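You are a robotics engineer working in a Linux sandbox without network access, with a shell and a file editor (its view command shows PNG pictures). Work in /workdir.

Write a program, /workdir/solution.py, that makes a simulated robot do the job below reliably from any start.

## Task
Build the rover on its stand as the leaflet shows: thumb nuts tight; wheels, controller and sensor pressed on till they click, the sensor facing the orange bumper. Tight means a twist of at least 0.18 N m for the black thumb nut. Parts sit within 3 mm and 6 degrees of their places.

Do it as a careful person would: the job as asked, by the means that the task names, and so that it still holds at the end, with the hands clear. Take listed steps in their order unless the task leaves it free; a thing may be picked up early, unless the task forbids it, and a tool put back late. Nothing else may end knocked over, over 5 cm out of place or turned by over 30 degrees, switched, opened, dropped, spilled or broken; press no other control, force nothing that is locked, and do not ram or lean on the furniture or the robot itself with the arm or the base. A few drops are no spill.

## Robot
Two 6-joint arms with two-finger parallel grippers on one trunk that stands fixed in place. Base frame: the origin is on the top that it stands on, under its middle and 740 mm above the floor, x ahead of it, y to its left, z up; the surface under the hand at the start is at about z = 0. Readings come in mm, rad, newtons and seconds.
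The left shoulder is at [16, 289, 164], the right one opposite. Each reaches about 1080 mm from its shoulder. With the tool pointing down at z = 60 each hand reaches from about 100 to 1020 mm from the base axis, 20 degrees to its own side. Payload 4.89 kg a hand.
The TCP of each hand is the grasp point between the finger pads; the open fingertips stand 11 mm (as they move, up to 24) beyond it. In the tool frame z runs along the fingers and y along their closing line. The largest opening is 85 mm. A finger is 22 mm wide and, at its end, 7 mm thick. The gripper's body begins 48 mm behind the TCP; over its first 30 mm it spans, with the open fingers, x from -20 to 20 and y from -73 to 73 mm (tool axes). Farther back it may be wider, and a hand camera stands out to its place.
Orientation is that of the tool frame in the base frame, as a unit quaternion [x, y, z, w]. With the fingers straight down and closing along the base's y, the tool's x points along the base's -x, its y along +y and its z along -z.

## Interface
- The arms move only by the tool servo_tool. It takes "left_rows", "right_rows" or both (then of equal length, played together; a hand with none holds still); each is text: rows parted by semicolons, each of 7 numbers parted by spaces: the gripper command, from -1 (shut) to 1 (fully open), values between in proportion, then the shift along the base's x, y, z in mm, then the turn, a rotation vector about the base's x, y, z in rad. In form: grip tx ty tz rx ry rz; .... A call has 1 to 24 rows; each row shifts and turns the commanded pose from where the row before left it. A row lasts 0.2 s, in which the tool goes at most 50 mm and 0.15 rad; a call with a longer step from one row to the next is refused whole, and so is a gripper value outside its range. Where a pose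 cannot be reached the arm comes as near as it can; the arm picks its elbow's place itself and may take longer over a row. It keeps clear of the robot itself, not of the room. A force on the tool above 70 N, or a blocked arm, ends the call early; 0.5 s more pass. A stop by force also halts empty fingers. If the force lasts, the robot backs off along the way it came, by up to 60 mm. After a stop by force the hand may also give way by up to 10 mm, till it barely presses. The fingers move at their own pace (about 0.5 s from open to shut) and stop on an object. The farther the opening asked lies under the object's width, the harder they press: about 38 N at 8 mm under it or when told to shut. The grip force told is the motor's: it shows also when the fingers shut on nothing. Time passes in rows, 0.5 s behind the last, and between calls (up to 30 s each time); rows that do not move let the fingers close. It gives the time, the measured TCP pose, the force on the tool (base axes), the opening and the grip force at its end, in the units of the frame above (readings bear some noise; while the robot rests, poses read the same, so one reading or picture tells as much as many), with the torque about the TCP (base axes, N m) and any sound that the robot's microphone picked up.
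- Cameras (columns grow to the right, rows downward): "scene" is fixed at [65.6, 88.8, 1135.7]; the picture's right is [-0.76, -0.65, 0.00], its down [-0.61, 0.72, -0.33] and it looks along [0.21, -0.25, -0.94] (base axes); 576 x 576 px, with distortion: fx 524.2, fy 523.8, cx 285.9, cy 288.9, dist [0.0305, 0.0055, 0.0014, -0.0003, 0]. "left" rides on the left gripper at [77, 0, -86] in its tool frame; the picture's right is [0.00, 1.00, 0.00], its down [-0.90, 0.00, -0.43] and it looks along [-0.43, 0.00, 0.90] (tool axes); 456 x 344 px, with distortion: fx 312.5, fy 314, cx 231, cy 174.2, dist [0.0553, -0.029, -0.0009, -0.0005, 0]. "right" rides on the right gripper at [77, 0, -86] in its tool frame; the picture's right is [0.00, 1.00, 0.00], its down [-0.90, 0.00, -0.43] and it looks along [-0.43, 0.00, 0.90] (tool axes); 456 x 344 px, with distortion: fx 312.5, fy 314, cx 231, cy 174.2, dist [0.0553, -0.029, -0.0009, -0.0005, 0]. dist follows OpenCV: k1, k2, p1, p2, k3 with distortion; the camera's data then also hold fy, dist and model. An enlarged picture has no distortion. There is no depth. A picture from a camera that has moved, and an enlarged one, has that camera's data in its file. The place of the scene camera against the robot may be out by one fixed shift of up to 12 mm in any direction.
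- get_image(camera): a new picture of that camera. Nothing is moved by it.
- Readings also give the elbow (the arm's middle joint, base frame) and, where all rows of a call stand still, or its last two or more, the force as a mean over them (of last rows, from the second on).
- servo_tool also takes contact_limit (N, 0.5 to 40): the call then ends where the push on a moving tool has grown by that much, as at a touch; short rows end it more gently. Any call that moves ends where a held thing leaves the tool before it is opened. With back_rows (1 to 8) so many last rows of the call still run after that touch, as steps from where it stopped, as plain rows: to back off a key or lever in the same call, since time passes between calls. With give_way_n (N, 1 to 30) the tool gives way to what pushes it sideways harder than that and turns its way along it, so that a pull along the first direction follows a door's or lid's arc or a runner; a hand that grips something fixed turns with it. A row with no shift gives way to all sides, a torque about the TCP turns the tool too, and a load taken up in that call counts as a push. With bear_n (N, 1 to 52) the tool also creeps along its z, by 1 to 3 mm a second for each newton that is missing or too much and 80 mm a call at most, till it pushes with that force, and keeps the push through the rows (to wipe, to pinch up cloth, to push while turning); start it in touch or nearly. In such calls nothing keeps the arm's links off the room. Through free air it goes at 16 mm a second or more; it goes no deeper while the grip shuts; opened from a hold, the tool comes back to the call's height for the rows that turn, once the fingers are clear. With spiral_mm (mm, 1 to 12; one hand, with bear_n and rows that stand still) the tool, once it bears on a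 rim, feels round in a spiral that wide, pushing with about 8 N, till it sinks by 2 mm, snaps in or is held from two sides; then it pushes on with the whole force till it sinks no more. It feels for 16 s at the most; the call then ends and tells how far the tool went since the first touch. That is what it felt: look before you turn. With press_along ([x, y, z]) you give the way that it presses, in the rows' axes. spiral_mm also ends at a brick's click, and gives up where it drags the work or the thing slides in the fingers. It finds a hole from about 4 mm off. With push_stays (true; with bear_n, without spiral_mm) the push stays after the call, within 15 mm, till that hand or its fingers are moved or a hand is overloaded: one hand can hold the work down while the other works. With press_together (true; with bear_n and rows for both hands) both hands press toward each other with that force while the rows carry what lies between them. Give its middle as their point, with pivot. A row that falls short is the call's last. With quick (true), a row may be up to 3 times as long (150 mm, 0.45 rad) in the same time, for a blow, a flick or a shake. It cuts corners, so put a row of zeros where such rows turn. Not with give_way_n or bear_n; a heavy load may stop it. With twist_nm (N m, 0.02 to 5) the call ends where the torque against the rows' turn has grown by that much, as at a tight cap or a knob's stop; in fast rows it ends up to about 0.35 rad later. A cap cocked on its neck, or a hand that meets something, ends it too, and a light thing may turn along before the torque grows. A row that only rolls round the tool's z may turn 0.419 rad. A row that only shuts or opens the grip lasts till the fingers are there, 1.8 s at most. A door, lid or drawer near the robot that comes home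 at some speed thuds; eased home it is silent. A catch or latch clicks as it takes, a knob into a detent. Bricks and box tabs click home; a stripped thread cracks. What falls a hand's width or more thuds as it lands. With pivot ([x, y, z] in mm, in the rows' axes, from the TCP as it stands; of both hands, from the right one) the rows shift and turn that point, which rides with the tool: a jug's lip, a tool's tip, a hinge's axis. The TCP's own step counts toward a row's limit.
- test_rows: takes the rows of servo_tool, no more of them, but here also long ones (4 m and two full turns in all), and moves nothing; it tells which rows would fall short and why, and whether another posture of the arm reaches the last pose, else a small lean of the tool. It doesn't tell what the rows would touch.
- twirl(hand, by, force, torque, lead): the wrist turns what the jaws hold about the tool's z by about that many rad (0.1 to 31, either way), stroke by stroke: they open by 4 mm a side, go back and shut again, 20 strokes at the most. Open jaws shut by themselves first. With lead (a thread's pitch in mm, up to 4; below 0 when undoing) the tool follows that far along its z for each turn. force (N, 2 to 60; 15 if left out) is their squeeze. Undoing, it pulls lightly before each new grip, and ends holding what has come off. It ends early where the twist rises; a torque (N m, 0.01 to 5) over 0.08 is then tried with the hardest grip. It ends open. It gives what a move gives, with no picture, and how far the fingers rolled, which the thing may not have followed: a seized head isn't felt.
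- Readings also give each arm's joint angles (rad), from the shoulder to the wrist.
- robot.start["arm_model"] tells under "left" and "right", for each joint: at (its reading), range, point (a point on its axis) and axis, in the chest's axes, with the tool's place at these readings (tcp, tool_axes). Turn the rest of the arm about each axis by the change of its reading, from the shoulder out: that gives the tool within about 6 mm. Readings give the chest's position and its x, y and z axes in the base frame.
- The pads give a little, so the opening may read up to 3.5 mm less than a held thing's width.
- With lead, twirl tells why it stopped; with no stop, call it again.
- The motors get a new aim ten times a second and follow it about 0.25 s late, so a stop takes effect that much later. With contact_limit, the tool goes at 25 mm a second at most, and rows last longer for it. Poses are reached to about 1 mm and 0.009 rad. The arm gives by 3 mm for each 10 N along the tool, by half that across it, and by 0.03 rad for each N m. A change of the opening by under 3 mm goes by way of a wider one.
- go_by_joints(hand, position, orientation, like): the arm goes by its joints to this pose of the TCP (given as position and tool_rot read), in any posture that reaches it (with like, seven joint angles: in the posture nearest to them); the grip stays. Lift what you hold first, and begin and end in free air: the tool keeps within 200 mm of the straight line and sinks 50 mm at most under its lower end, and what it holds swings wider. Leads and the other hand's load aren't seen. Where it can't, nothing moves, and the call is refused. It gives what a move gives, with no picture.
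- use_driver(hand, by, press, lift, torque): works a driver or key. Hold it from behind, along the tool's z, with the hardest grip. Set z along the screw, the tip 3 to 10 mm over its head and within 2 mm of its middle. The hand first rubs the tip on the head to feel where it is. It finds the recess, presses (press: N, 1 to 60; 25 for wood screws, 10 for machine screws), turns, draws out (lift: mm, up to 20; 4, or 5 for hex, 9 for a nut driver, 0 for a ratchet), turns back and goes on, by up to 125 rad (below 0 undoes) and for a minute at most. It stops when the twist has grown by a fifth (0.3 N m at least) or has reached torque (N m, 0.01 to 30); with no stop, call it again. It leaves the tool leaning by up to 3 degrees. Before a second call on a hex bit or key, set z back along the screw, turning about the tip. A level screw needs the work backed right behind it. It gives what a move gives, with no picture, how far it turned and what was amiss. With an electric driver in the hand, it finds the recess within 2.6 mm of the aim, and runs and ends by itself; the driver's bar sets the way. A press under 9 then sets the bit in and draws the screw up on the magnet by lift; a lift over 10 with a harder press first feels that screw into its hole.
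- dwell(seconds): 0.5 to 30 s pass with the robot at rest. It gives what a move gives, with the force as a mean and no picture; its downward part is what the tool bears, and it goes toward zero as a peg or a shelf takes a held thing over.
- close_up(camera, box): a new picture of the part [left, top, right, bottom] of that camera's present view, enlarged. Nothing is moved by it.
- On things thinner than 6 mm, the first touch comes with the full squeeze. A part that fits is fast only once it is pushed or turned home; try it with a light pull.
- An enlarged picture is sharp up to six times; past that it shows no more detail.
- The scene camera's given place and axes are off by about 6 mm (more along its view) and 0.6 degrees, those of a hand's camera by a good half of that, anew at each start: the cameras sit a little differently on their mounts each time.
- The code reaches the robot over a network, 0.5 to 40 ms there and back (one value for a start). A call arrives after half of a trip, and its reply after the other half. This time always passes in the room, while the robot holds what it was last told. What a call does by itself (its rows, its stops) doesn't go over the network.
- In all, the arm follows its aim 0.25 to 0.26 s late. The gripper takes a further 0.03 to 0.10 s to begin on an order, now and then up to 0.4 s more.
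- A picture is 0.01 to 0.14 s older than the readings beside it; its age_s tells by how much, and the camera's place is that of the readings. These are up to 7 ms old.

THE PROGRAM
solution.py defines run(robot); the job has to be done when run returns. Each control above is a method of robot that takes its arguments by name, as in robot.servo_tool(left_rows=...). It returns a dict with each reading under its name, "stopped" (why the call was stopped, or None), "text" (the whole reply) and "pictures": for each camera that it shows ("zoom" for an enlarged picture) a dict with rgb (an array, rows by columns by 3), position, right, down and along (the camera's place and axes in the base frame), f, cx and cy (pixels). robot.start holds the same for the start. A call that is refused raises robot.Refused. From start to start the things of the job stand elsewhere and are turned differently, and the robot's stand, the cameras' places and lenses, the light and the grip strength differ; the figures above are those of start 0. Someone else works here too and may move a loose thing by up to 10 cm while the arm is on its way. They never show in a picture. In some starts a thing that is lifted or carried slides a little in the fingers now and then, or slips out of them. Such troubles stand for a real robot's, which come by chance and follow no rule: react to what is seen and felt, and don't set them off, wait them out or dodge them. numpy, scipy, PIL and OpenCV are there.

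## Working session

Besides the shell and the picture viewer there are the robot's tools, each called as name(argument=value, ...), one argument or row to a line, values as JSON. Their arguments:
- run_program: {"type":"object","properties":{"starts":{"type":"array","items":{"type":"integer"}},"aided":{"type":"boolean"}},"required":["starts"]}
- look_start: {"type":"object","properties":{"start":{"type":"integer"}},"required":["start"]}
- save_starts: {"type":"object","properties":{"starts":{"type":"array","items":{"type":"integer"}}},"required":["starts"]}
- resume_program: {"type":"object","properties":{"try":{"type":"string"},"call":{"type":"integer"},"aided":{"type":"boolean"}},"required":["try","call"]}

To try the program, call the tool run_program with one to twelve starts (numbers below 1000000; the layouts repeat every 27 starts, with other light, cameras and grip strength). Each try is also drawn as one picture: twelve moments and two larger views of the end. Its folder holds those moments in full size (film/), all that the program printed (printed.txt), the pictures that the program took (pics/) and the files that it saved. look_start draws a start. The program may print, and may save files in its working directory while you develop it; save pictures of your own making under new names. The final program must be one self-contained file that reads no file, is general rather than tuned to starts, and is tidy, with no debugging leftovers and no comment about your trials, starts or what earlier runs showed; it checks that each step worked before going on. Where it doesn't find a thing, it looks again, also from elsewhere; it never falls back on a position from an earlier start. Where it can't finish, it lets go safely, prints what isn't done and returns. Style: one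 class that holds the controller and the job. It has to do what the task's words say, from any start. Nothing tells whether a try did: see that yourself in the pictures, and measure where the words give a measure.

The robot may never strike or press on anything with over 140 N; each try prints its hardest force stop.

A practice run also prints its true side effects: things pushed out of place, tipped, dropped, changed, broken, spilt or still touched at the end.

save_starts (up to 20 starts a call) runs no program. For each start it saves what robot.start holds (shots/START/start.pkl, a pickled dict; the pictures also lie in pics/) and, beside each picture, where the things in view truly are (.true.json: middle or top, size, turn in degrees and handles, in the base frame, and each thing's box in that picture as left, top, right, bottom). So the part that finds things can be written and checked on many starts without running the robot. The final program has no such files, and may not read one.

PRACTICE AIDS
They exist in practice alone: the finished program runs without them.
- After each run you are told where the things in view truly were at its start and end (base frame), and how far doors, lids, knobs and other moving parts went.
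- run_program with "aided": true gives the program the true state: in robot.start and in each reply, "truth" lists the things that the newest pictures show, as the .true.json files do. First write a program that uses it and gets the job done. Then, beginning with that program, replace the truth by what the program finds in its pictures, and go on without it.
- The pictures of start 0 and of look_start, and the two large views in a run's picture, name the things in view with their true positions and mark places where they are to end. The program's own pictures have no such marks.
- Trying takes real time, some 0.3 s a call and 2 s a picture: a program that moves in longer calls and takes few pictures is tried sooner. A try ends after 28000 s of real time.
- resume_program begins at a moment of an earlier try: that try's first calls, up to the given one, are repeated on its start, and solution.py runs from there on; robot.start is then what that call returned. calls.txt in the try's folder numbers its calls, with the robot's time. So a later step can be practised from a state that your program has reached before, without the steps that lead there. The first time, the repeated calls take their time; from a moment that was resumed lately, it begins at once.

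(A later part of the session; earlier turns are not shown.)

```bash
cd /workdir && ls && cat build.sh final.sh && wc -l src/*.py && cat src/a_head.py src/b_kit.py
```

```text
__pycache__
ba.py
build.sh
dev.py
dims1.py
dims2.py
dims3.py
dv.py
e1.py
e2.py
e3.py
e4.py
ed.py
eng.py
final.py
final.sh
geo.py
lg.sh
mont.py
pics
rover.py
runs
shots
solution.py
src
st.sh
start0
t1.py
t10.py
t11.py
t12.py
t13.py
t14.py
t15.py
t16.py
t17.py
t18.py
t19.py
t2.py
t20.py
t21.py
t22.py
t23.py
t24.py
t25.py
t26.py
t3.py
t4.py
t5.py
t6.py
t7.py
t8.py
t9.py
tmp
v1.py
xcal.py
xlib.py
#!/bin/sh
cd /workdir && cat src/*.py > rover.py
#!/bin/sh
cd /workdir && ./build.sh && python3 - <<'PY'
import re
s=open('rover.py').read()
s=s.replace('''
    def trace(self, *a):
        pass

    trace_locate = trace_state = trace
''','')
s=re.sub(r'^ *self\.trace\w*\(.*\n','',s,flags=re.M)
assert 'trace' not in s
open('final.py','w').write(s); compile(s,'final.py','exec'); print(len(s.split('\n')),'lines; longest',max(map(len,s.split('\n'))))
PY
  217 src/a_head.py
  227 src/b_kit.py
  271 src/c_vision.py
  562 src/d_ctrl.py
  574 src/e_job.py
 1851 total
"""Builds the rover kit on its stand with two arms and their hand cameras.

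Lengths are in mm. A pose is a 4 x 4 matrix. Every part is modelled as a few boxes and rods;
the same model serves to find the part in pictures and to keep the hands clear of it.
"""
import re
from collections import namedtuple
from functools import lru_cache, reduce
from itertools import islice, product
from types import SimpleNamespace

import cv2
import numpy as np
from scipy import ndimage, sparse
from scipy.optimize import least_squares
from scipy.sparse.csgraph import dijkstra
from scipy.spatial import ConvexHull
from scipy.spatial.transform import Rotation

Solid = namedtuple("Solid", "round frame half bevel paint")
View = namedtuple("View", "hand rgb camera f cx cy tool blockers")
Fit = namedtuple("Fit", "pose agreement shown support", defaults=(0.0, 0.0, 0.0))
Match = namedtuple("Match", "evidence share pose")
X, Y, Z = np.eye(3)
SIDES = (-1, 1)


# ---------------------------------------------------------------- poses and solids

def pose(position=(0, 0, 0), turn=(0, 0, 0)):
    """The pose at a position, turned by a rotation vector in degrees."""
    matrix = np.eye(4)
    matrix[:3, :3] = Rotation.from_rotvec(np.radians(turn)).as_matrix()
    matrix[:3, 3] = position
    return matrix


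def axes(y, z, position=(0, 0, 0)):
    """The pose with the given y and z axes."""
    matrix = np.eye(4)
    matrix[:3] = np.column_stack([np.cross(y, z), y, z, position])
    return matrix


def inverse(matrix):
    return np.linalg.inv(matrix)


def carry(matrix, points):
    return np.asarray(points, float) @ matrix[:3, :3].T + matrix[:3, 3]


def shifted(matrix, shift):
    return pose(shift) @ matrix


def turned(matrix, turn):
    """The pose turned about its own origin by a rotation vector in base axes, in degrees."""
    return pose(matrix[:3, 3], turn) @ pose(-matrix[:3, 3]) @ matrix


def turn_between(start, end):
    return np.degrees(Rotation.from_matrix(end[:3, :3] @ start[:3, :3].T).as_rotvec())


def length(vectors):
    return np.linalg.norm(vectors, axis=-1)


def unit(vectors):
    return vectors / np.maximum(length(vectors), 1e-12)[..., None]


def angle(a, b):
    return np.degrees(np.arccos(np.clip(np.dot(a, b), -1, 1)))


def swing(a, b):
    """The least turn that takes the direction a to b."""
    axis = np.cross(a, b)
    if length(axis) < 1e-6:
        axis = np.cross(a, Y if abs(a[1]) < 0.9 else X)
    return unit(axis) * angle(a, b)


def without_spin(matrix, model):
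    """The pose with the origin and z axis of matrix that is turned the least from the model."""
    return shifted(turned(model, swing(model[:3, 2], matrix[:3, 2])), (matrix - model)[:3, 3])


def alike(matrices, model):
    """Which of the poses are within 35 degrees and 60 mm of the model."""
    facing = (matrices[..., :3, :3] * model[:3, :3]).sum((-1, -2)) > 1 + 2 * np.cos(np.radians(35))
    return facing & (length(matrices[..., :3, 3] - model[:3, 3]) < 60)


def wrap(degrees):
    return (degrees + 180) % 360 - 180


def from_segment(points, start, end):
    way = end - start
    share = np.clip(((points - start) * way).sum(-1) / (way * way).sum(-1), 0, 1)
    return length(points - start - share[..., None] * way)


def heading(degrees):
    return np.array([np.cos(np.radians(degrees)), np.sin(np.radians(degrees)), 0])


def box(centre, size, paint=None, bevel=0.0):
    return Solid(False, pose(centre), np.array(size) / 2, bevel, paint)


def rod(centre, axis, diameter, height, paint=None, bevel=0.0):
    return Solid(True, pose(centre, swing(Z, axis)), np.array([diameter, diameter, height]) / 2, bevel, paint)


def placed(shape, matrix):
    return [solid._replace(frame=matrix @ solid.frame) for solid in shape]


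def distance(solid, points):
    """The signed distance of points from a solid."""
    local = (points - solid.frame[:3, 3]) @ solid.frame[:3, :3]
    if solid.round:
        excess = np.stack([np.hypot(local[..., 0], local[..., 1]), abs(local[..., 2])], -1) - solid.half[1:]
    else:
        excess = abs(local) - solid.half
    return length(np.maximum(excess, 0)) + np.minimum(excess.max(-1), 0)


def skin(shape, gap):
    """Points on the surfaces of a shape, at most gap apart."""
    points = []
    for solid in shape:
        counts = np.ceil(2 * solid.half / gap).astype(int) + 1
        grid = np.stack(np.meshgrid(*[np.linspace(-1, 1, n) for n in counts]), -1).reshape(-1, 3)
        grid = grid[abs(grid).max(1) > 0.999]
        if solid.round:
            grid[:, :2] = unit(grid[:, :2]) * abs(grid[:, :2]).max(1)[:, None]
        points.append(carry(solid.frame, grid * solid.half))
    return np.concatenate(points)


def depths(shape, eye, directions):
    """How far each ray goes till it meets each solid; infinite where it misses."""
    result = []
    for solid in shape:
        start = (eye - solid.frame[:3, 3]) @ solid.frame[:3, :3]
        way = directions @ solid.frame[:3, :3]
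        way[abs(way) < 1e-9] = 1e-9
        half = solid.half - 0.3 * solid.bevel
        middle, spread = -start / way, half / abs(way)
        enter, leave = middle - spread, middle + spread
        if solid.round:
            a, b = (way[:, :2] ** 2).sum(1), way[:, :2] @ start[:2]
            root = b * b - a * (start[:2] @ start[:2] - half[0] ** 2)
            chord = np.sqrt(np.maximum(root, 0))
            enter = np.maximum((-b - chord) / a, enter[:, 2])
            leave = np.where(root > 0, np.minimum((-b + chord) / a, leave[:, 2]), -1)
        else:
            enter, leave = enter.max(1), leave.min(1)
        result.append(np.where((enter <= leave) & (enter > 0), enter, np.inf))
    return np.array(result).reshape(len(shape), len(directions))


def paints_met(shape, eye, directions):
    """The paint that each ray meets first, or an empty name, and how far it goes till then."""
    met = np.r_[np.full((1, directions[..., 0].size), np.inf), depths(shape, eye, directions.reshape(-1, 3))]
    paints = np.array([""] + [str(solid.paint) for solid in shape])
    return paints[met.argmin(0)].reshape(directions.shape[:-1]), met.min(0).reshape(directions.shape[:-1])


def silhouette(solid, eye, gap):
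    """Points on the outline of a solid as seen from the eye, with the outward normals there."""
    eye = carry(inverse(solid.frame), eye)
    half = np.maximum(solid.half - solid.bevel, 0)
    pieces = [np.zeros((0, 9))]

    def straight(corner, axis):
        count = int(2 * (half @ axis) / gap)
        spots = (corner + np.outer((2 * np.arange(count) + 1) / max(count, 1) - 1, axis)) * half
        pieces.append(np.c_[spots, np.tile(np.r_[axis, corner], (count, 1))])

    if solid.round:
        around = np.linspace(0, 2 * np.pi, max(12, int(2 * np.pi * half[0] / gap)), endpoint=False)
        ring = np.c_[np.cos(around), np.sin(around), 0 * around]
        for side in SIDES:
            rim = ring[(ring @ eye > half[0]) != (side * eye[2] > half[2])] + side * Z
            pieces.append(np.c_[rim * half, np.cross(Z, rim), rim])
            if length(eye[:2]) > half[0]:
                tangent = np.arctan2(eye[1], eye[0]) + side * np.arccos(half[0] / length(eye[:2]))
                straight(heading(np.degrees(tangent)), Z)
    else:
        for (u, v, axis), a, b in product(((X, Y, Z), (Y, Z, X), (Z, X, Y)), SIDES, SIDES):
            if (a * eye @ u > half @ u) != (b * eye @ v > half @ v):
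                straight(a * u + b * v, axis)
    points, along, outward = np.split(np.concatenate(pieces), 3, axis=1)
    normals = unit(np.cross(along, points - eye))
    normals *= np.where((normals * outward).sum(1) < 0, -1, 1)[:, None]
    return carry(solid.frame, points + solid.bevel * normals), normals @ solid.frame[:3, :3].T


def visible_outline(shape, eye, gap, blockers=()):
    """The outline points of a shape that have another paint behind them, and which are not blocked."""
    pieces = [silhouette(solid, eye, gap) if solid.paint else (np.zeros((0, 3)),) * 2 for solid in shape]
    owner = np.repeat(np.arange(len(shape)), [len(piece[0]) for piece in pieces])
    points, normals = map(np.concatenate, zip(*pieces))
    sight = points + 0.15 * normals - eye
    met = depths(shape, eye, unit(sight))
    met[owner, np.arange(len(owner))] = np.inf
    paints = np.array([str(solid.paint) for solid in shape])
    blends = np.isfinite(met.min(0)) & (paints[met.argmin(0)] == paints[owner])
    keep = (met.min(0) > length(sight) - 0.3) & ~blends
    blocked = depths(blockers, eye, unit(sight[keep])).min(0, initial=np.inf) < length(sight[keep]) - 0.3
    return points[keep], normals[keep], ~blocked

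# ---------------------------------------------------------------- the kit

PLATE_HEIGHT = 44.0
CORNERS = list(product(SIDES, SIDES))
STUDS = [np.array([89.0 * a, 34.0 * b, 0]) for a, b in CORNERS]

# The chassis' frame lies in the middle of the plate's top, with x pointing away from the bumper.
CHASSIS = [box((0, 0, -2), (200, 130, 4), "plate"), box((-104.6, 0, 3), (8.6, 110, 13.5), "orange", 2.5)]
for a, b in CORNERS:
    CHASSIS += [
        box((4.7 * a, 28.5 * b, 0), (2, 45, 0.1), "copper"), box((17 * a, 50.6 * b, 0), (26, 2, 0.1), "copper"),
        rod((89 * a, 34 * b, 16), Z, 6, 32, "steel", 0.7),
        box((28.5 * a, 20.6 * b, 3.5), (13, 3, 7)), box((36.1 * a, 11 * b, 3.5), (3, 22, 7)),
        box((61 * a, 39 * b, 6.5), (36, 3, 13)), box((79.1 * a, 50.5 * b, 6.5), (3, 26, 13)),
        box((50.5 * a, 62.1 * b, 5), (15, 3, 10)), box((11.6 * a, 50.6 * b, 3.5), (3, 15, 7))]
STAND = [box((0, 0, -24), (150, 60, 40)), box((0, 0, -41), (170, 100, 6)), box((0, 0, -42), (22, 142, 4))]
RACK = [box((0, 0, 3), (60, 60, 6))] + [box((20 * side, 0, 9), (4, 60, 6)) for side in SIDES]

# The frame of each part lies in the middle of its main body.
SHAPES = {
    "chassis": CHASSIS,
    "battery": [box((0, 0, 0), (68, 37, 19), "blue", 3), box((0, 0, 9.5), (50, 28, 0.1), "white")],
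    "motor": [box((13, 0, 0), (37, 19, 22), "yellow", 1.6), rod((-15.5, 0, 0), X, 18.7, 20, "steel"),
              rod((-28.5, 0, 0), X, 18.3, 6, "black", 0.5), rod((20.5, 14.85, 0), Y, 5.2, 10.7, "white")],
    "spacer": [rod((0, 0, 0), Z, 15, 23, "grey")]
    + [rod((0, 0, 11.5 * side), Z, size, thick, paint) for side in SIDES
       for size, thick, paint in ((15, 0.1, "white"), (7, 0.2, "hole"))],
    "deck": [box((0, 0, 0), (200, 130, 4), "brown"), box((0, 0, 2), (200, 130, 0.1), "wood"),
             box((-27, 0, 22), (22, 22, 40), "black", 1.5), box((-27, 0, 46), (10, 10, 8), "grey")]
    + [rod(stud + 2 * Z, Z, 7.5, 0.2, "hole") for stud in STUDS]
    + [box((36, 30.1 * side, 5), (47.2, 3, 6), "black") for side in SIDES]
    + [box((36 + 22.1 * a, 24 * b, 5), (3, 9, 6), "black") for a, b in CORNERS],
    "nut": [rod((0, 0, 3.75), Z, 26, 10.5, "black", 0.8), rod((0, 0, -5.25), Z, 16, 7.5, "black"),
            rod((0, 0, 9), Z, 9, 0.1, "brass"), rod((0, 0, 9), Z, 6.6, 0.2, "hole"), rod((0, 0, -9), Z, 8, 0.1, "hole")],
    "wheel": [rod((0, 0, 0), Z, 56, 18, "black", 3), rod((0, 0, -11), Z, 11, 4, "red")]
    + [rod((0, 0, 9 * side), Z, 44, 0.1, "red") for side in SIDES],
    "controller": [box((0, 0, 0), (56, 40, 17), "green", 1), box((0, 2.6, 8.5), (15.4, 15.4, 0.1), "black")],
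    "sensor": [box((0, 0, 0), (22, 46, 28), "teal", 1)]
    + [rod((15.2, 12.5 * side, 3), X, 16, 8.4, "steel", 0.8) for side in SIDES],
}

# ups: the part's axes that point up as it usually lies. marks: the paints by which it is spotted and
# the radius of that patch. round: it is the same all round its z axis.
Kind = namedtuple("Kind", "count ups marks radius round")
KINDS = {
    "chassis": Kind(1, [Z], ["orange"], 10, False),
    "deck": Kind(1, [Z], ["wood"], 60, False),
    "battery": Kind(1, [Z], ["blue"], 30, False),
    "motor": Kind(4, [Z, -Z], ["yellow"], 15, False),
    "sensor": Kind(1, [Z], ["teal"], 18, False),
    "controller": Kind(1, [Z], ["green"], 26, False),
    "wheel": Kind(4, [X], ["black", "red"], 24, True),
    "nut": Kind(4, [Z], ["black"], 14, True),
    "spacer": Kind(4, [Z], ["white"], 8, True),
}
SKINS = {kind: skin(shape, 5) for kind, shape in SHAPES.items()}

# Pictures are balanced so that the mat has this colour. A paint is a range of log(red / green),
# of log(blue / green) and of log brightness, and the weight of its evidence.
MAT_COLOUR = np.array([90.0, 108.0, 78.0])
PAINTS = {
    "mat": (-0.24, -0.08, -0.38, -0.22, 3.5, 5.2, 1),
    "plate": (0.02, 0.15, -0.2, -0.04, 3.1, 4.8, 0.5),
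    "orange": (0.42, 1.0, -3.5, -0.6, 3.6, 5.2, 2),
    "copper": (0.1, 0.4, -0.5, -0.25, 3.7, 5.5, 1),
    "steel": (-0.1, 0.14, -0.33, -0.04, 3.3, 5.6, 0.5),
    "blue": (-2.0, -0.15, 0.15, 1.2, 3.2, 5.0, 1.5),
    "white": (0.03, 0.17, -0.25, -0.05, 4.7, 5.6, 1.5),
    "grey": (-0.08, 0.12, -0.34, -0.05, 3.7, 5.2, 0.5),
    "yellow": (0.08, 0.36, -3.5, -0.72, 3.4, 5.2, 1.5),
    "black": (-0.03, 0.25, -0.4, 0.0, 2.0, 4.15, 1),
    "hole": (-0.2, 0.9, -1.5, 0.0, 2.0, 4.4, 0.5),
    "brass": (0.1, 0.32, -0.85, -0.45, 4.0, 5.4, 3),
    "wood": (0.22, 0.38, -0.65, -0.38, 4.2, 5.4, 1),
    "brown": (0.2, 0.6, -1.0, -0.25, 2.5, 4.8, 0.5),
    "red": (0.45, 3.0, -0.8, 0.05, 2.5, 4.8, 1.5),
    "green": (-2.5, -0.3, -1.0, -0.3, 3.0, 4.9, 1.5),
    "teal": (-2.5, -0.33, -0.17, 0.08, 3.2, 5.1, 1.5),
}

# Where a part can be held: the point between the pads, their closing line, the width there and
# half the size of the patch that they can touch.
GRIPS = {
    "battery": [((0, 0, 0), Y, 37, (31, 0, 6.5)), ((0, 0, 0), X, 68, (0, 15, 6.5)), ((0, 0, 0), Z, 19, (31, 15, 0))],
    "motor": [((0, 0, 0), X, 63, (0, 6, 6)), ((13, -4, 0), Z, 22, (15, 4, 0))]
    + [((-17, 0, 0), np.roll(heading(a), 1), 18.7, (8, 0, 0)) for a in (0, 20, 90, 160)],
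    "spacer": [((0, 0, 0), heading(a), 15, (0, 0, 11)) for a in range(0, 180, 15)],
    "deck": [((-27, 0, 18), X, 22, (0, 10, 16)), ((-27, 0, 18), Y, 22, (10, 0, 16))],
    "nut": [((0, 0, 3), heading(a), 26, (0, 0, 4.5)) for a in range(0, 180, 15)],
    "wheel": [((0, 0, z), heading(a), 56, (0, 0, 2.5)) for a in range(0, 180, 15) for z in (3.5, -3.5)],
    "controller": [((0, 0, 0), Y, 40, (27, 0, 7.5)), ((0, 0, 0), X, 56, (0, 19, 7.5)), ((0, 0, 0), Z, 17, (27, 19, 0))],
    "sensor": [((0, 0, 2), Y, 46, (10, 0, 11)), ((0, 0, 0), Z, 28, (10, 22, 0)), ((4.2, 0, 3), X, 30.4, (0, 12, 5))],
}
# How far the fingertips may go past that point, the firmest hold first.
GRIP_DEPTHS = {"wheel": (12, 7, 2), "sensor": (8, 4, 0)}
USUAL_DEPTHS = (6, 2, -2)
# The axes that can point up when a part is laid down on the mat.
ALL_AXES = [X, Y, Z, -X, -Y, -Z]
STABLE_UPS = {"battery": ALL_AXES, "motor": [Z, -Z, Y], "spacer": [Z, -Z, X], "deck": [Z], "nut": [Z, -Z, X],
              "wheel": [X, Z, -Z], "controller": ALL_AXES, "sensor": [Z, -Z, X, Y, -Y]}

# Turns after which a part still has nearly the same outline.
LOOKALIKES = {"battery": [180 * X], "motor": [90 * X, 180 * X, -90 * X], "nut": [180 * X], "controller": [180 * X],
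              "sensor": [180 * X, 180 * Y, 180 * Z]}

# The parts that click home, and the push in newtons that they may be given.
CLICK_FORCES = {"wheel": 12, "controller": 22, "sensor": 22}
# The twists in N m to which a thumb nut is turned: the second is for a grip too weak for the first.
NUT_TWISTS = (0.26, 0.21)
THREAD_PITCH = 1.0


def seat(name, kind, where, entry, way=-Z):
    """A part's place on the chassis; it goes in along way and is guided over the last entry mm."""
    return SimpleNamespace(name=name, kind=kind, where=where, way=way, entry=entry, part=None)


def leaflet():
    """The seats in the order of the leaflet's steps."""
    corners = [(("rear" if a > 0 else "front") + (" right" if b > 0 else " left"), a, b) for a, b in CORNERS]
    return [
        seat("battery", "battery", pose(9.5 * Z), 7),
        *(seat(f"{name} motor", "motor", axes(b * Y, a * b * Z, (45.5 * a, 50.55 * b, 11)), 13) for name, a, b in corners),
        *(seat(f"{name} spacer", "spacer", pose((89 * a, 34 * b, 11.5)), 32) for name, a, b in corners),
        seat("deck", "deck", pose(25 * Z), 9),
        *(seat(f"{name} thumb nut", "nut", pose((89 * a, 34 * b, 36)), 5) for name, a, b in corners),
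        *(seat(f"{name} wheel", "wheel", axes(b * Z, b * Y, (66 * a, 75.3 * b, 11)), 9, -b * Y) for name, a, b in corners),
        seat("controller", "controller", pose((36, 0, 35.5), 90 * Z), 6),
        seat("sensor", "sensor", pose((-27, 0, 81), 180 * Z), 8),
    ]


def same_poses(kind, where):
    """The poses in which a part looks and fits as it does in the given one."""
    spins = range(0, 360, 15) if KINDS[kind].round else (0, 180) if kind in ("battery", "controller") else (0,)
    flips = (0, 180) if kind == "spacer" else (0,)
    return [where @ pose(turn=flip * X) @ pose(turn=spin * Z) for flip in flips for spin in spins]


# ---------------------------------------------------------------- the hands

HANDS = {"left": 1, "right": -1}
OPEN = 85.0
ARM_STIFFNESS = 2.8
SHOULDER_HEIGHT, WRIST_OFFSET, WRIST_LINK, WRIST_LENGTH = 164.0, 133.0, 100.0, 242.0
HAND_BALLS = [((0, 0, -60), 55), ((0, 0, -150), 55), ((0, 0, -242), 50), ((77, 0, -100), 25),
              ((0, 50, -20), 15), ((0, -50, -20), 15)]
DOWN = axes(Y, -Z)
CAMERA_MOUNT = axes(unit(np.array([-0.9027, 0, -0.4303])), unit(np.array([-0.4303, 0, 0.9027])), (77, 0, -86))


def fingertip(opening):
    """How far the fingertips stand beyond the TCP."""
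    return np.interp(opening, (0, 20, 40, 62, 85), (24, 23.7, 22.3, 18.4, 11))


def fingers(opening):
    tip, half = fingertip(opening), opening / 2
    return [box((0, side * y, tip - back), size) for side in SIDES for y, back, size in (
        (half + 3.75, 19, (22, 7.5, 38)), (half + 9, 26, (14, 8, 24)),
        (half + 14, 48, (28, 28, 22)), (36, 73, (40, 72, 28)))]


@lru_cache(maxsize=None)
def hand_points(opening):
    """Points on the fingers, the gripper's body, the camera and the wrist."""
    shape = fingers(opening)
    body = [rod((0, 0, -175), Z, 90, 220), box((72, 0, -100), (66, 50, 46))]
    return np.concatenate([skin(shape[0::4] + shape[1::4], 4), skin(shape[2::4] + shape[3::4], 10), skin(body, 18)])


def lowest_point(holds, tools):
    """The height of the hand's lowest point; tools has a row of poses for each hold."""
    widths, lowest = np.array([hold.width for hold in holds]), np.full(tools.shape[:2], np.inf)
    for width in set(widths):
        points, rows = hand_points(width), tools[widths == width][..., 2, :]
        heights = (rows @ np.r_[point, 1] for point in points[ConvexHull(points).vertices])
        lowest[widths == width] = reduce(np.minimum, heights)
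    return lowest


@lru_cache(maxsize=None)
def grasps(kind):
    """All ways to hold a part: the tool's pose in the part's frame, the width and a cost.

    Slanted fingers can also take it by a corner of their pads, which keeps them off the mat.
    """
    result, grid = [], np.array(list(product(np.linspace(-1, 1, 9), repeat=3)))
    for (centre, closing, width, patch), side, slant in product(GRIPS[kind], SIDES, range(0, 360, 15)):
        approach = carry(pose(turn=slant * closing), X if abs(closing[2]) > 0.01 else Z)
        places = [(depth, 0, 0.8 * rank) for rank, depth in enumerate(GRIP_DEPTHS.get(kind, USUAL_DEPTHS))]
        places += [(2.5, 7.5 * corner, 2.0) for corner in SIDES if slant % 90]
        for depth, aside, cost in places:
            tips = axes(side * closing, approach, centre) @ pose((aside, 0, depth))
            touched = carry(inverse(tips), centre + grid * patch)
            touched = touched[(abs(touched[:, 0]) < 10.3) & (touched[:, 2] < -0.7)]
            if len(touched) and length(np.ptp(touched, axis=0)) > 3.5:
                result.append(SimpleNamespace(tool=backed(tips, fingertip(width)), width=width, cost=cost))
    return result


def pointing(yaw, pitch=0.0, position=(0, 0, 0)):
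    """A tool pose with the fingers down; a pitch of 25 degrees makes the camera look straight down."""
    return pose(position, yaw * Z) @ DOWN @ pose(turn=pitch * Y)


def aimed(target, reach, yaw, pitch):
    """The tool pose from which the camera looks at a point from the given distance."""
    tool = pointing(yaw, pitch)
    return shifted(tool, target - carry(tool @ CAMERA_MOUNT, reach * Z))


def backed(tool, by):
    return tool @ pose(-by * Z)


def distance_to(points, solids):
    """The least distance of the points from the solids, where that is under 8 mm."""
    least = 8.0
    low, high = points.min(0), points.max(0)
    for solid in solids:
        centre, extent = solid.frame[:3, 3], abs(solid.frame[:3, :3]) @ solid.half + 8
        if (centre + extent > low).all() and (centre - extent < high).all():
            near = points[(abs(points - centre) < extent).all(1)]
            least = distance(solid, near).min(initial=least)
    return least
```

```bash
cd /workdir && cat src/c_vision.py
```

```text
# ---------------------------------------------------------------- pictures

def project(view, points):
    local = carry(inverse(view.camera), points)
    return local[..., :2] / np.maximum(local[..., 2:], 1e-3) * view.f + (view.cx, view.cy)


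def rays(view, pixels):
    flat = (np.asarray(pixels, float) - (view.cx, view.cy)) / view.f
    return unit(np.concatenate([flat, np.ones_like(flat[..., :1])], -1) @ view.camera[:3, :3].T)


def on_level(view, pixels, height):
    way = rays(view, pixels)
    return view.camera[:3, 3] + way * ((height - view.camera[2, 3]) / way[..., 2:])


def sample(image, pixels):
    """The image's values at a 2-D array of pixels; NaN outside it."""
    return cv2.remap(image.astype(np.float32), pixels.astype(np.float32), None, cv2.INTER_LINEAR,
                     borderMode=cv2.BORDER_CONSTANT, borderValue=(np.nan,) * 4)


def find_edges(view, shape, where, reach):
    """Looks for a shape's outline within reach (mm) of where it should be.

    Gives the outline's points in the shape's frame, for each the plane through the eye in which
    its edge was seen (normal and offset), the number of points in sight and the number of all.
    """
    eye, back = view.camera[:3, 3], inverse(where)
    pixel = length(eye - where[:3, 3]) / view.f
    local, normals, clear = visible_outline(shape, carry(back, eye), max(0.8, 5 * pixel), placed(view.blockers, back))
    local, normals = local[clear], normals[clear]
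    if not len(local):
        return local, local, np.zeros(0), 0, len(clear)
    points, normals = carry(where, local), normals @ where[:3, :3].T
    spots = project(view, points)
    across = unit(project(view, points + normals) - spots)
    span = max(2.0, reach / pixel)
    steps = np.arange(-span - 3, span + 3.01, 0.5)
    profiles = sample(view.rgb, spots[:, None] + steps[:, None] * across[:, None])
    inside = np.isfinite(profiles).all((1, 2))
    profiles = np.nan_to_num(profiles)
    slope = length(ndimage.gaussian_filter1d(profiles, 1.6, axis=1, order=1))
    peaks = (slope >= np.roll(slope, 1, 1)) & (slope >= np.roll(slope, -1, 1)) & (abs(steps) < span)
    merit = peaks * slope / (ndimage.gaussian_filter1d(profiles.mean(2), 4, axis=1) + 20)
    merit *= np.exp(-0.5 * (steps / span) ** 2)
    rows, best = np.arange(len(spots)), np.clip(merit.argmax(1), 1, len(steps) - 2)
    before, at, after = (slope[rows, best + k] for k in (-1, 0, 1))
    offset = steps[best] + np.clip(0.25 * (before - after) / np.minimum(before - 2 * at + after, -1e-9), -1, 1)
    edges = spots + offset[:, None] * across
    planes = unit(np.cross(rays(view, edges + across[:, ::-1] * (-1, 1)), rays(view, edges)))
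    found = inside & (merit[rows, best] > 0.02)
    return local[found], planes[found], planes[found] @ eye, int(inside.sum()), len(clear)


def fit_pose(views, shape, guess, slack, reaches=(3, 2, 1.2, 0.8), slack_axes=np.eye(3)):
    """Fits a pose to the edges in the views; tells what share of the outline is in sight and agrees.

    slack says how far the pose may leave the guess: three shifts (mm) and three turns (degrees).
    """
    change, where = np.zeros(6), guess
    for reach in reaches:
        found = [find_edges(view, shape, where, reach) for view in views]
        local, planes, offsets = (np.concatenate([each[k] for each in found]) for k in range(3))
        if len(local) < 8:
            return Fit(guess)
        for _ in range(4):
            points = carry(where, local)
            misfit = (points * planes).sum(1) - offsets
            weights = 1 / (1 + (4 * misfit / reach) ** 2) / (0.3 * reach) ** 2 * min(1, 100 / len(local))
            lever = np.radians(np.cross(points - where[:3, 3], planes))
            slopes = np.c_[planes @ slack_axes, lever @ slack_axes]
            stiffness = 1 / np.square(slack)
            change -= np.linalg.solve(slopes.T * weights @ slopes + np.diag(stiffness),
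                                      slopes.T @ (weights * misfit) + stiffness * change)
            where = shifted(turned(guess, slack_axes @ change[3:]), slack_axes @ change[:3])
    pixel = max(length(view.camera[:3, 3] - where[:3, 3]) / view.f for view in views)
    in_sight, total = (sum(each[k] for each in found) for k in (3, 4))
    agreeing = (abs(misfit) < max(0.45, 0.7 * pixel)).sum()
    return Fit(where, agreeing / in_sight, in_sight / total, 2 * agreeing - in_sight)


def fit_camera(views, guesses):
    """Finds how a hand's camera truly sits on its mount from several views of the chassis.

    guesses hold the chassis' pose as each view alone shows it. Gives the correction of the
    camera's pose, the chassis' pose and the median misfit of the edges.
    """
    def unpack(values):
        return pose(values[:3], values[3:6]), shifted(turned(level, values[9] * Z), values[6:9])

    def misfits(values):
        correction, chassis = unpack(values)
        each = [(carry(inverse(view.camera @ correction) @ chassis, local) * planes).sum(1)
                for view, (local, planes) in zip(views, found)]
        return np.concatenate(each + [0.02 * values])

    level = turned(guesses[0], swing(guesses[0][:3, 2], Z))
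    values, seen, wheres = np.zeros(10), views, guesses
    for reach in (1.5, 2, 1, 0.8):
        found = [find_edges(view, CHASSIS, where, reach) for view, where in zip(seen, wheres)]
        found = [(each[0], each[1] @ view.camera[:3, :3]) for view, each in zip(seen, found)]
        result = least_squares(misfits, values, loss="soft_l1" if seen is views else "cauchy", f_scale=reach / 4)
        values = result.x
        correction, chassis = unpack(values)
        seen, wheres = [view._replace(camera=view.camera @ correction) for view in views], [chassis] * len(views)
    return correction, chassis, np.median(abs(result.fun))


def tones(rgb):
    logs = np.log(rgb + 8)
    return np.stack([logs[..., 0] - logs[..., 1], logs[..., 2] - logs[..., 1], logs.mean(-1)], -1)


def likeness(tone, paint):
    """How well each pixel fits a paint, from 0 to 1."""
    low, high = np.reshape(PAINTS[paint][:6], (3, 2)).T
    excess = np.maximum(np.maximum(low - tone, tone - high), 0) / (0.06, 0.06, 0.15)
    return np.nan_to_num(np.exp(-(excess ** 2).sum(-1)))


def pixel_grid(columns, rows):
    return np.stack(np.meshgrid(columns, rows), -1).astype(float)


def cover(view, solids):
    """The mask of the pixels that the solids take up."""
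    mask = np.zeros(view.rgb.shape[:2], np.uint8)
    for solid in solids:
        points = skin([solid], solid.half[0] / 1.5 if solid.round else 2 * solid.half.max())
        points = points[(points - view.camera[:3, 3]) @ view.camera[:3, 2] > 5]
        if len(points) > 2:
            cv2.fillConvexPoly(mask, cv2.convexHull(project(view, points).clip(-9999, 9999).astype(np.int32)), 1)
    return cv2.dilate(mask, np.ones((5, 5), np.uint8)) > 0


def spot_marks(view, kind, hidden):
    """The pixels at which a patch of the kind's paints and size stands out, the clearest first."""
    tone = tones(cv2.blur(view.rgb, (2, 2)))
    patch = np.max([likeness(tone, paint) for paint in KINDS[kind].marks], 0) * ~hidden
    size = KINDS[kind].radius * view.f / length(on_level(view, (view.cx, view.cy), 20) - view.camera[:3, 3])
    response = cv2.GaussianBlur(patch, (0, 0), 0.7 * size) - cv2.GaussianBlur(patch, (0, 0), 1.4 * size)
    peaks = (response == ndimage.maximum_filter(response, int(3 * size) + 1)) & (response > 0.07)
    return np.argwhere(peaks)[np.argsort(-response[peaks])][:, ::-1]


def resting(kind, up, yaw=0.0, floor=0.0):
    """The pose of a part that lies at the origin with the given axis pointing up."""
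    turn = pose(turn=yaw * Z) @ pose(turn=swing(up, Z))
    return shifted(turn, (floor - carry(turn, SKINS[kind])[:, 2].min()) * Z)


def levelled(kind, where):
    """The pose made exact if the part lies nearly flat."""
    if KINDS[kind].round and abs(where[2, 2]) < 0.9:
        where = where @ pose(turn=np.degrees(np.arctan2(where[2, 1], where[2, 0])) * Z)
    for up in STABLE_UPS[kind]:
        if angle(where[2, :3], up) < 3:
            where, sunk = turned(where, swing(where[:3, :3] @ up, Z)), resting(kind, up)[2, 3] - where[2, 3]
            return shifted(where, sunk * (abs(sunk) < 2) * Z)
    return where


def match(view, kind, pixel, postures, reach):
    """Tries postures of a part within reach (mm) of a pixel against the picture's colours.

    Gives for each of them its evidence, the share that this is of a full fit, and its best pose.
    """
    shape = [solid for solid in SHAPES[kind] if solid.paint and solid.half[:2].max() > 2.5]
    eye, radius = view.camera[:3, 3], length(SKINS[kind]).max()
    scale = view.f / ((on_level(view, pixel, postures[0][2, 3]) - eye) @ view.camera[:3, 2])
    stride, inner = 1.2 * radius * scale / 20, np.arange(-20, 21)
    margin = int(reach * scale / stride) + 1
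    outer = np.arange(-20 - margin, 21 + margin)
    field = pixel + stride * pixel_grid(outer, outer)
    tone = tones(sample(cv2.GaussianBlur(view.rgb, (0, 0), max(0.4, 0.3 * stride)), field))
    behind, depth = paints_met(view.blockers, eye, rays(view, field))
    known = sum(likeness(tone, paint) * (behind == paint) for paint in PAINTS if paint in behind)
    in_front = length(on_level(view, field, postures[0][2, 3]) - eye) - depth
    seen = np.isfinite(tone[..., 0]) & (in_front < np.where(behind == "None", 0, 0.5 * radius))
    mat, evidence = likeness(tone, "mat"), {}
    for paint in {solid.paint for solid in shape}:
        fit = likeness(tone, paint)
        gain = PAINTS[paint][6] * ((2 - known) * fit - 1) - mat * (1 - fit)
        evidence[paint] = (seen * np.where(in_front > 0, gain.clip(0), gain)).astype(np.float32)
    sight = rays(view, pixel + stride * pixel_grid(inner, inner))
    results = []
    for posture in postures:
        shown = paints_met(placed(shape, shifted(posture, on_level(view, pixel, posture[2, 3]) * (1, 1, 0))), eye, sight)[0]
        total = sum(cv2.matchTemplate(evidence[paint], (shown == paint).astype(np.float32), cv2.TM_CCORR)
                    for paint in evidence)
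        full = sum(PAINTS[paint][6] * (shown == paint).sum() for paint in evidence)
        best = np.array(np.unravel_index(total.argmax(), total.shape)[::-1]) - margin
        spot = on_level(view, pixel + stride * best, posture[2, 3])
        results.append(Match(total.max(), total.max() / full, shifted(posture, spot * (1, 1, 0))))
    return results


def best_matches(view, kind, pixel, postures, reach):
    return sorted(match(view, kind, pixel, postures, reach), key=lambda each: -each.evidence)


def quality(fit):
    """How well a part was seen, from 0 to 1."""
    return fit.agreement * min(1.0, fit.shown / 0.6)


def spoke_contrast(view, where):
    """How strongly the side of a wheel that faces the camera shows six spokes."""
    side = np.sign((view.camera[:3, 3] - where[:3, 3]) @ where[:3, 2])
    around = np.arange(0, 360, 5)
    rings = [[radius * heading(a) + 8.7 * side * Z for a in around] for radius in (12, 14.5, 17)]
    shades = np.log(sample(view.rgb[..., 0], project(view, carry(where, rings))) + 8)
    return abs(np.nan_to_num(shades - np.nanmean(shades)) @ np.exp(6j * np.radians(around))).mean() / len(around)


def likeliest(views, kind, fit):
    """The fit, or that of a pose with nearly the same outline if the views speak clearly for it.

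    A wheel that shows only edge-on counts as not surely seen.
    """
    if kind == "wheel":
        facing = [unit(view.camera[:3, 3] - fit.pose[:3, 3]) @ fit.pose[:3, 2] for view in views]
        best = np.argmax(np.abs(facing))
        if abs(facing[best]) < 0.22:
            return fit._replace(agreement=min(fit.agreement, 0.7))
        wrong = (spoke_contrast(views[best], fit.pose) > 0.2 * abs(facing[best])) != (facing[best] > 0)
        return fit._replace(pose=fit.pose @ pose(turn=180 * wrong * X))
    own, *rivals = (fit_pose(views, SHAPES[kind], fit.pose @ pose(turn=turn), (1.5, 1.5, 1.5, 0.5, 0.5, 1))
                    for turn in [0 * Z] + LOOKALIKES.get(kind, []))
    to_beat = 1.08 * max(fit.support, own.support) + 4
    return max([fit] + [rival for rival in rivals if rival.support > to_beat], key=lambda each: each.support)


def locate(views, kind, point):
    """The fits of a part near a point in several views, whichever way it lies; the best supported first."""
    def judge(turns, centre, reach):
        postures = [shifted(turn, centre[2] * Z) for turn in turns]
        matches = [match(view, kind, project(view, centre), postures, reach) for view in views]
        ranked = sorted(zip(turns, zip(*matches)), key=lambda pair: -sum(each.evidence for each in pair[1]))
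        return [(turn, meeting_point([each.pose[:3, 3] for each in found])) for turn, found in ranked]

    def meeting_point(seen):
        eyes = np.array([view.camera[:3, 3] for view in views])
        ways = unit(np.array(seen) - eyes)
        across = np.eye(3) - ways[:, :, None] * ways[:, None]
        return np.linalg.solve(across.sum(0) + 1e-3 * np.eye(3), (across @ eyes[..., None]).sum(0)[:, 0] + 1e-3 * point)

    def apart(a, b):
        return angle(a[:3, 2], b[:3, 2]) if KINDS[kind].round else length(turn_between(a, b))

    def refined(turn, centre, nudges, tilt):
        for size in (14, 7):
            turn, centre = judge([pose(turn=size * np.array(nudge)) @ turn for nudge in nudges], centre, 8)[0]
        return fit_pose(views, SHAPES[kind], shifted(turn, centre), (4, 4, 4, tilt, tilt, 8), (5, 3, 2, 1.5, 1, 0.8))

    if KINDS[kind].round:
        ups = [np.roll(heading(tilt), 2) for tilt in range(0, 181, 30)]
    else:
        ups = [unit(np.array(up)) for up in product((-1.0, 0, 1), repeat=3) if 0 < np.count_nonzero(up) < 3]
    ranked = judge([pose(turn=yaw * Z) @ pose(turn=swing(up, Z)) for up in ups for yaw in range(0, 360, 20)], point, 30)
    leads = []
    for turn, centre in ranked:
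        if len(leads) < 6 and all(apart(turn, other) > 35 for other, _ in leads):
            leads.append((turn, centre))
    fits = [refined(*lead, list(product((-1, 0, 1), repeat=3)), 8) for lead in leads]
    for up in STABLE_UPS[kind]:
        fits.append(refined(*next(lead for lead in ranked if lead[0][2, :3] @ up > 0.999), (0 * Z, Z, -Z), 2))
    return sorted(fits, key=lambda fit: -fit.support)
```

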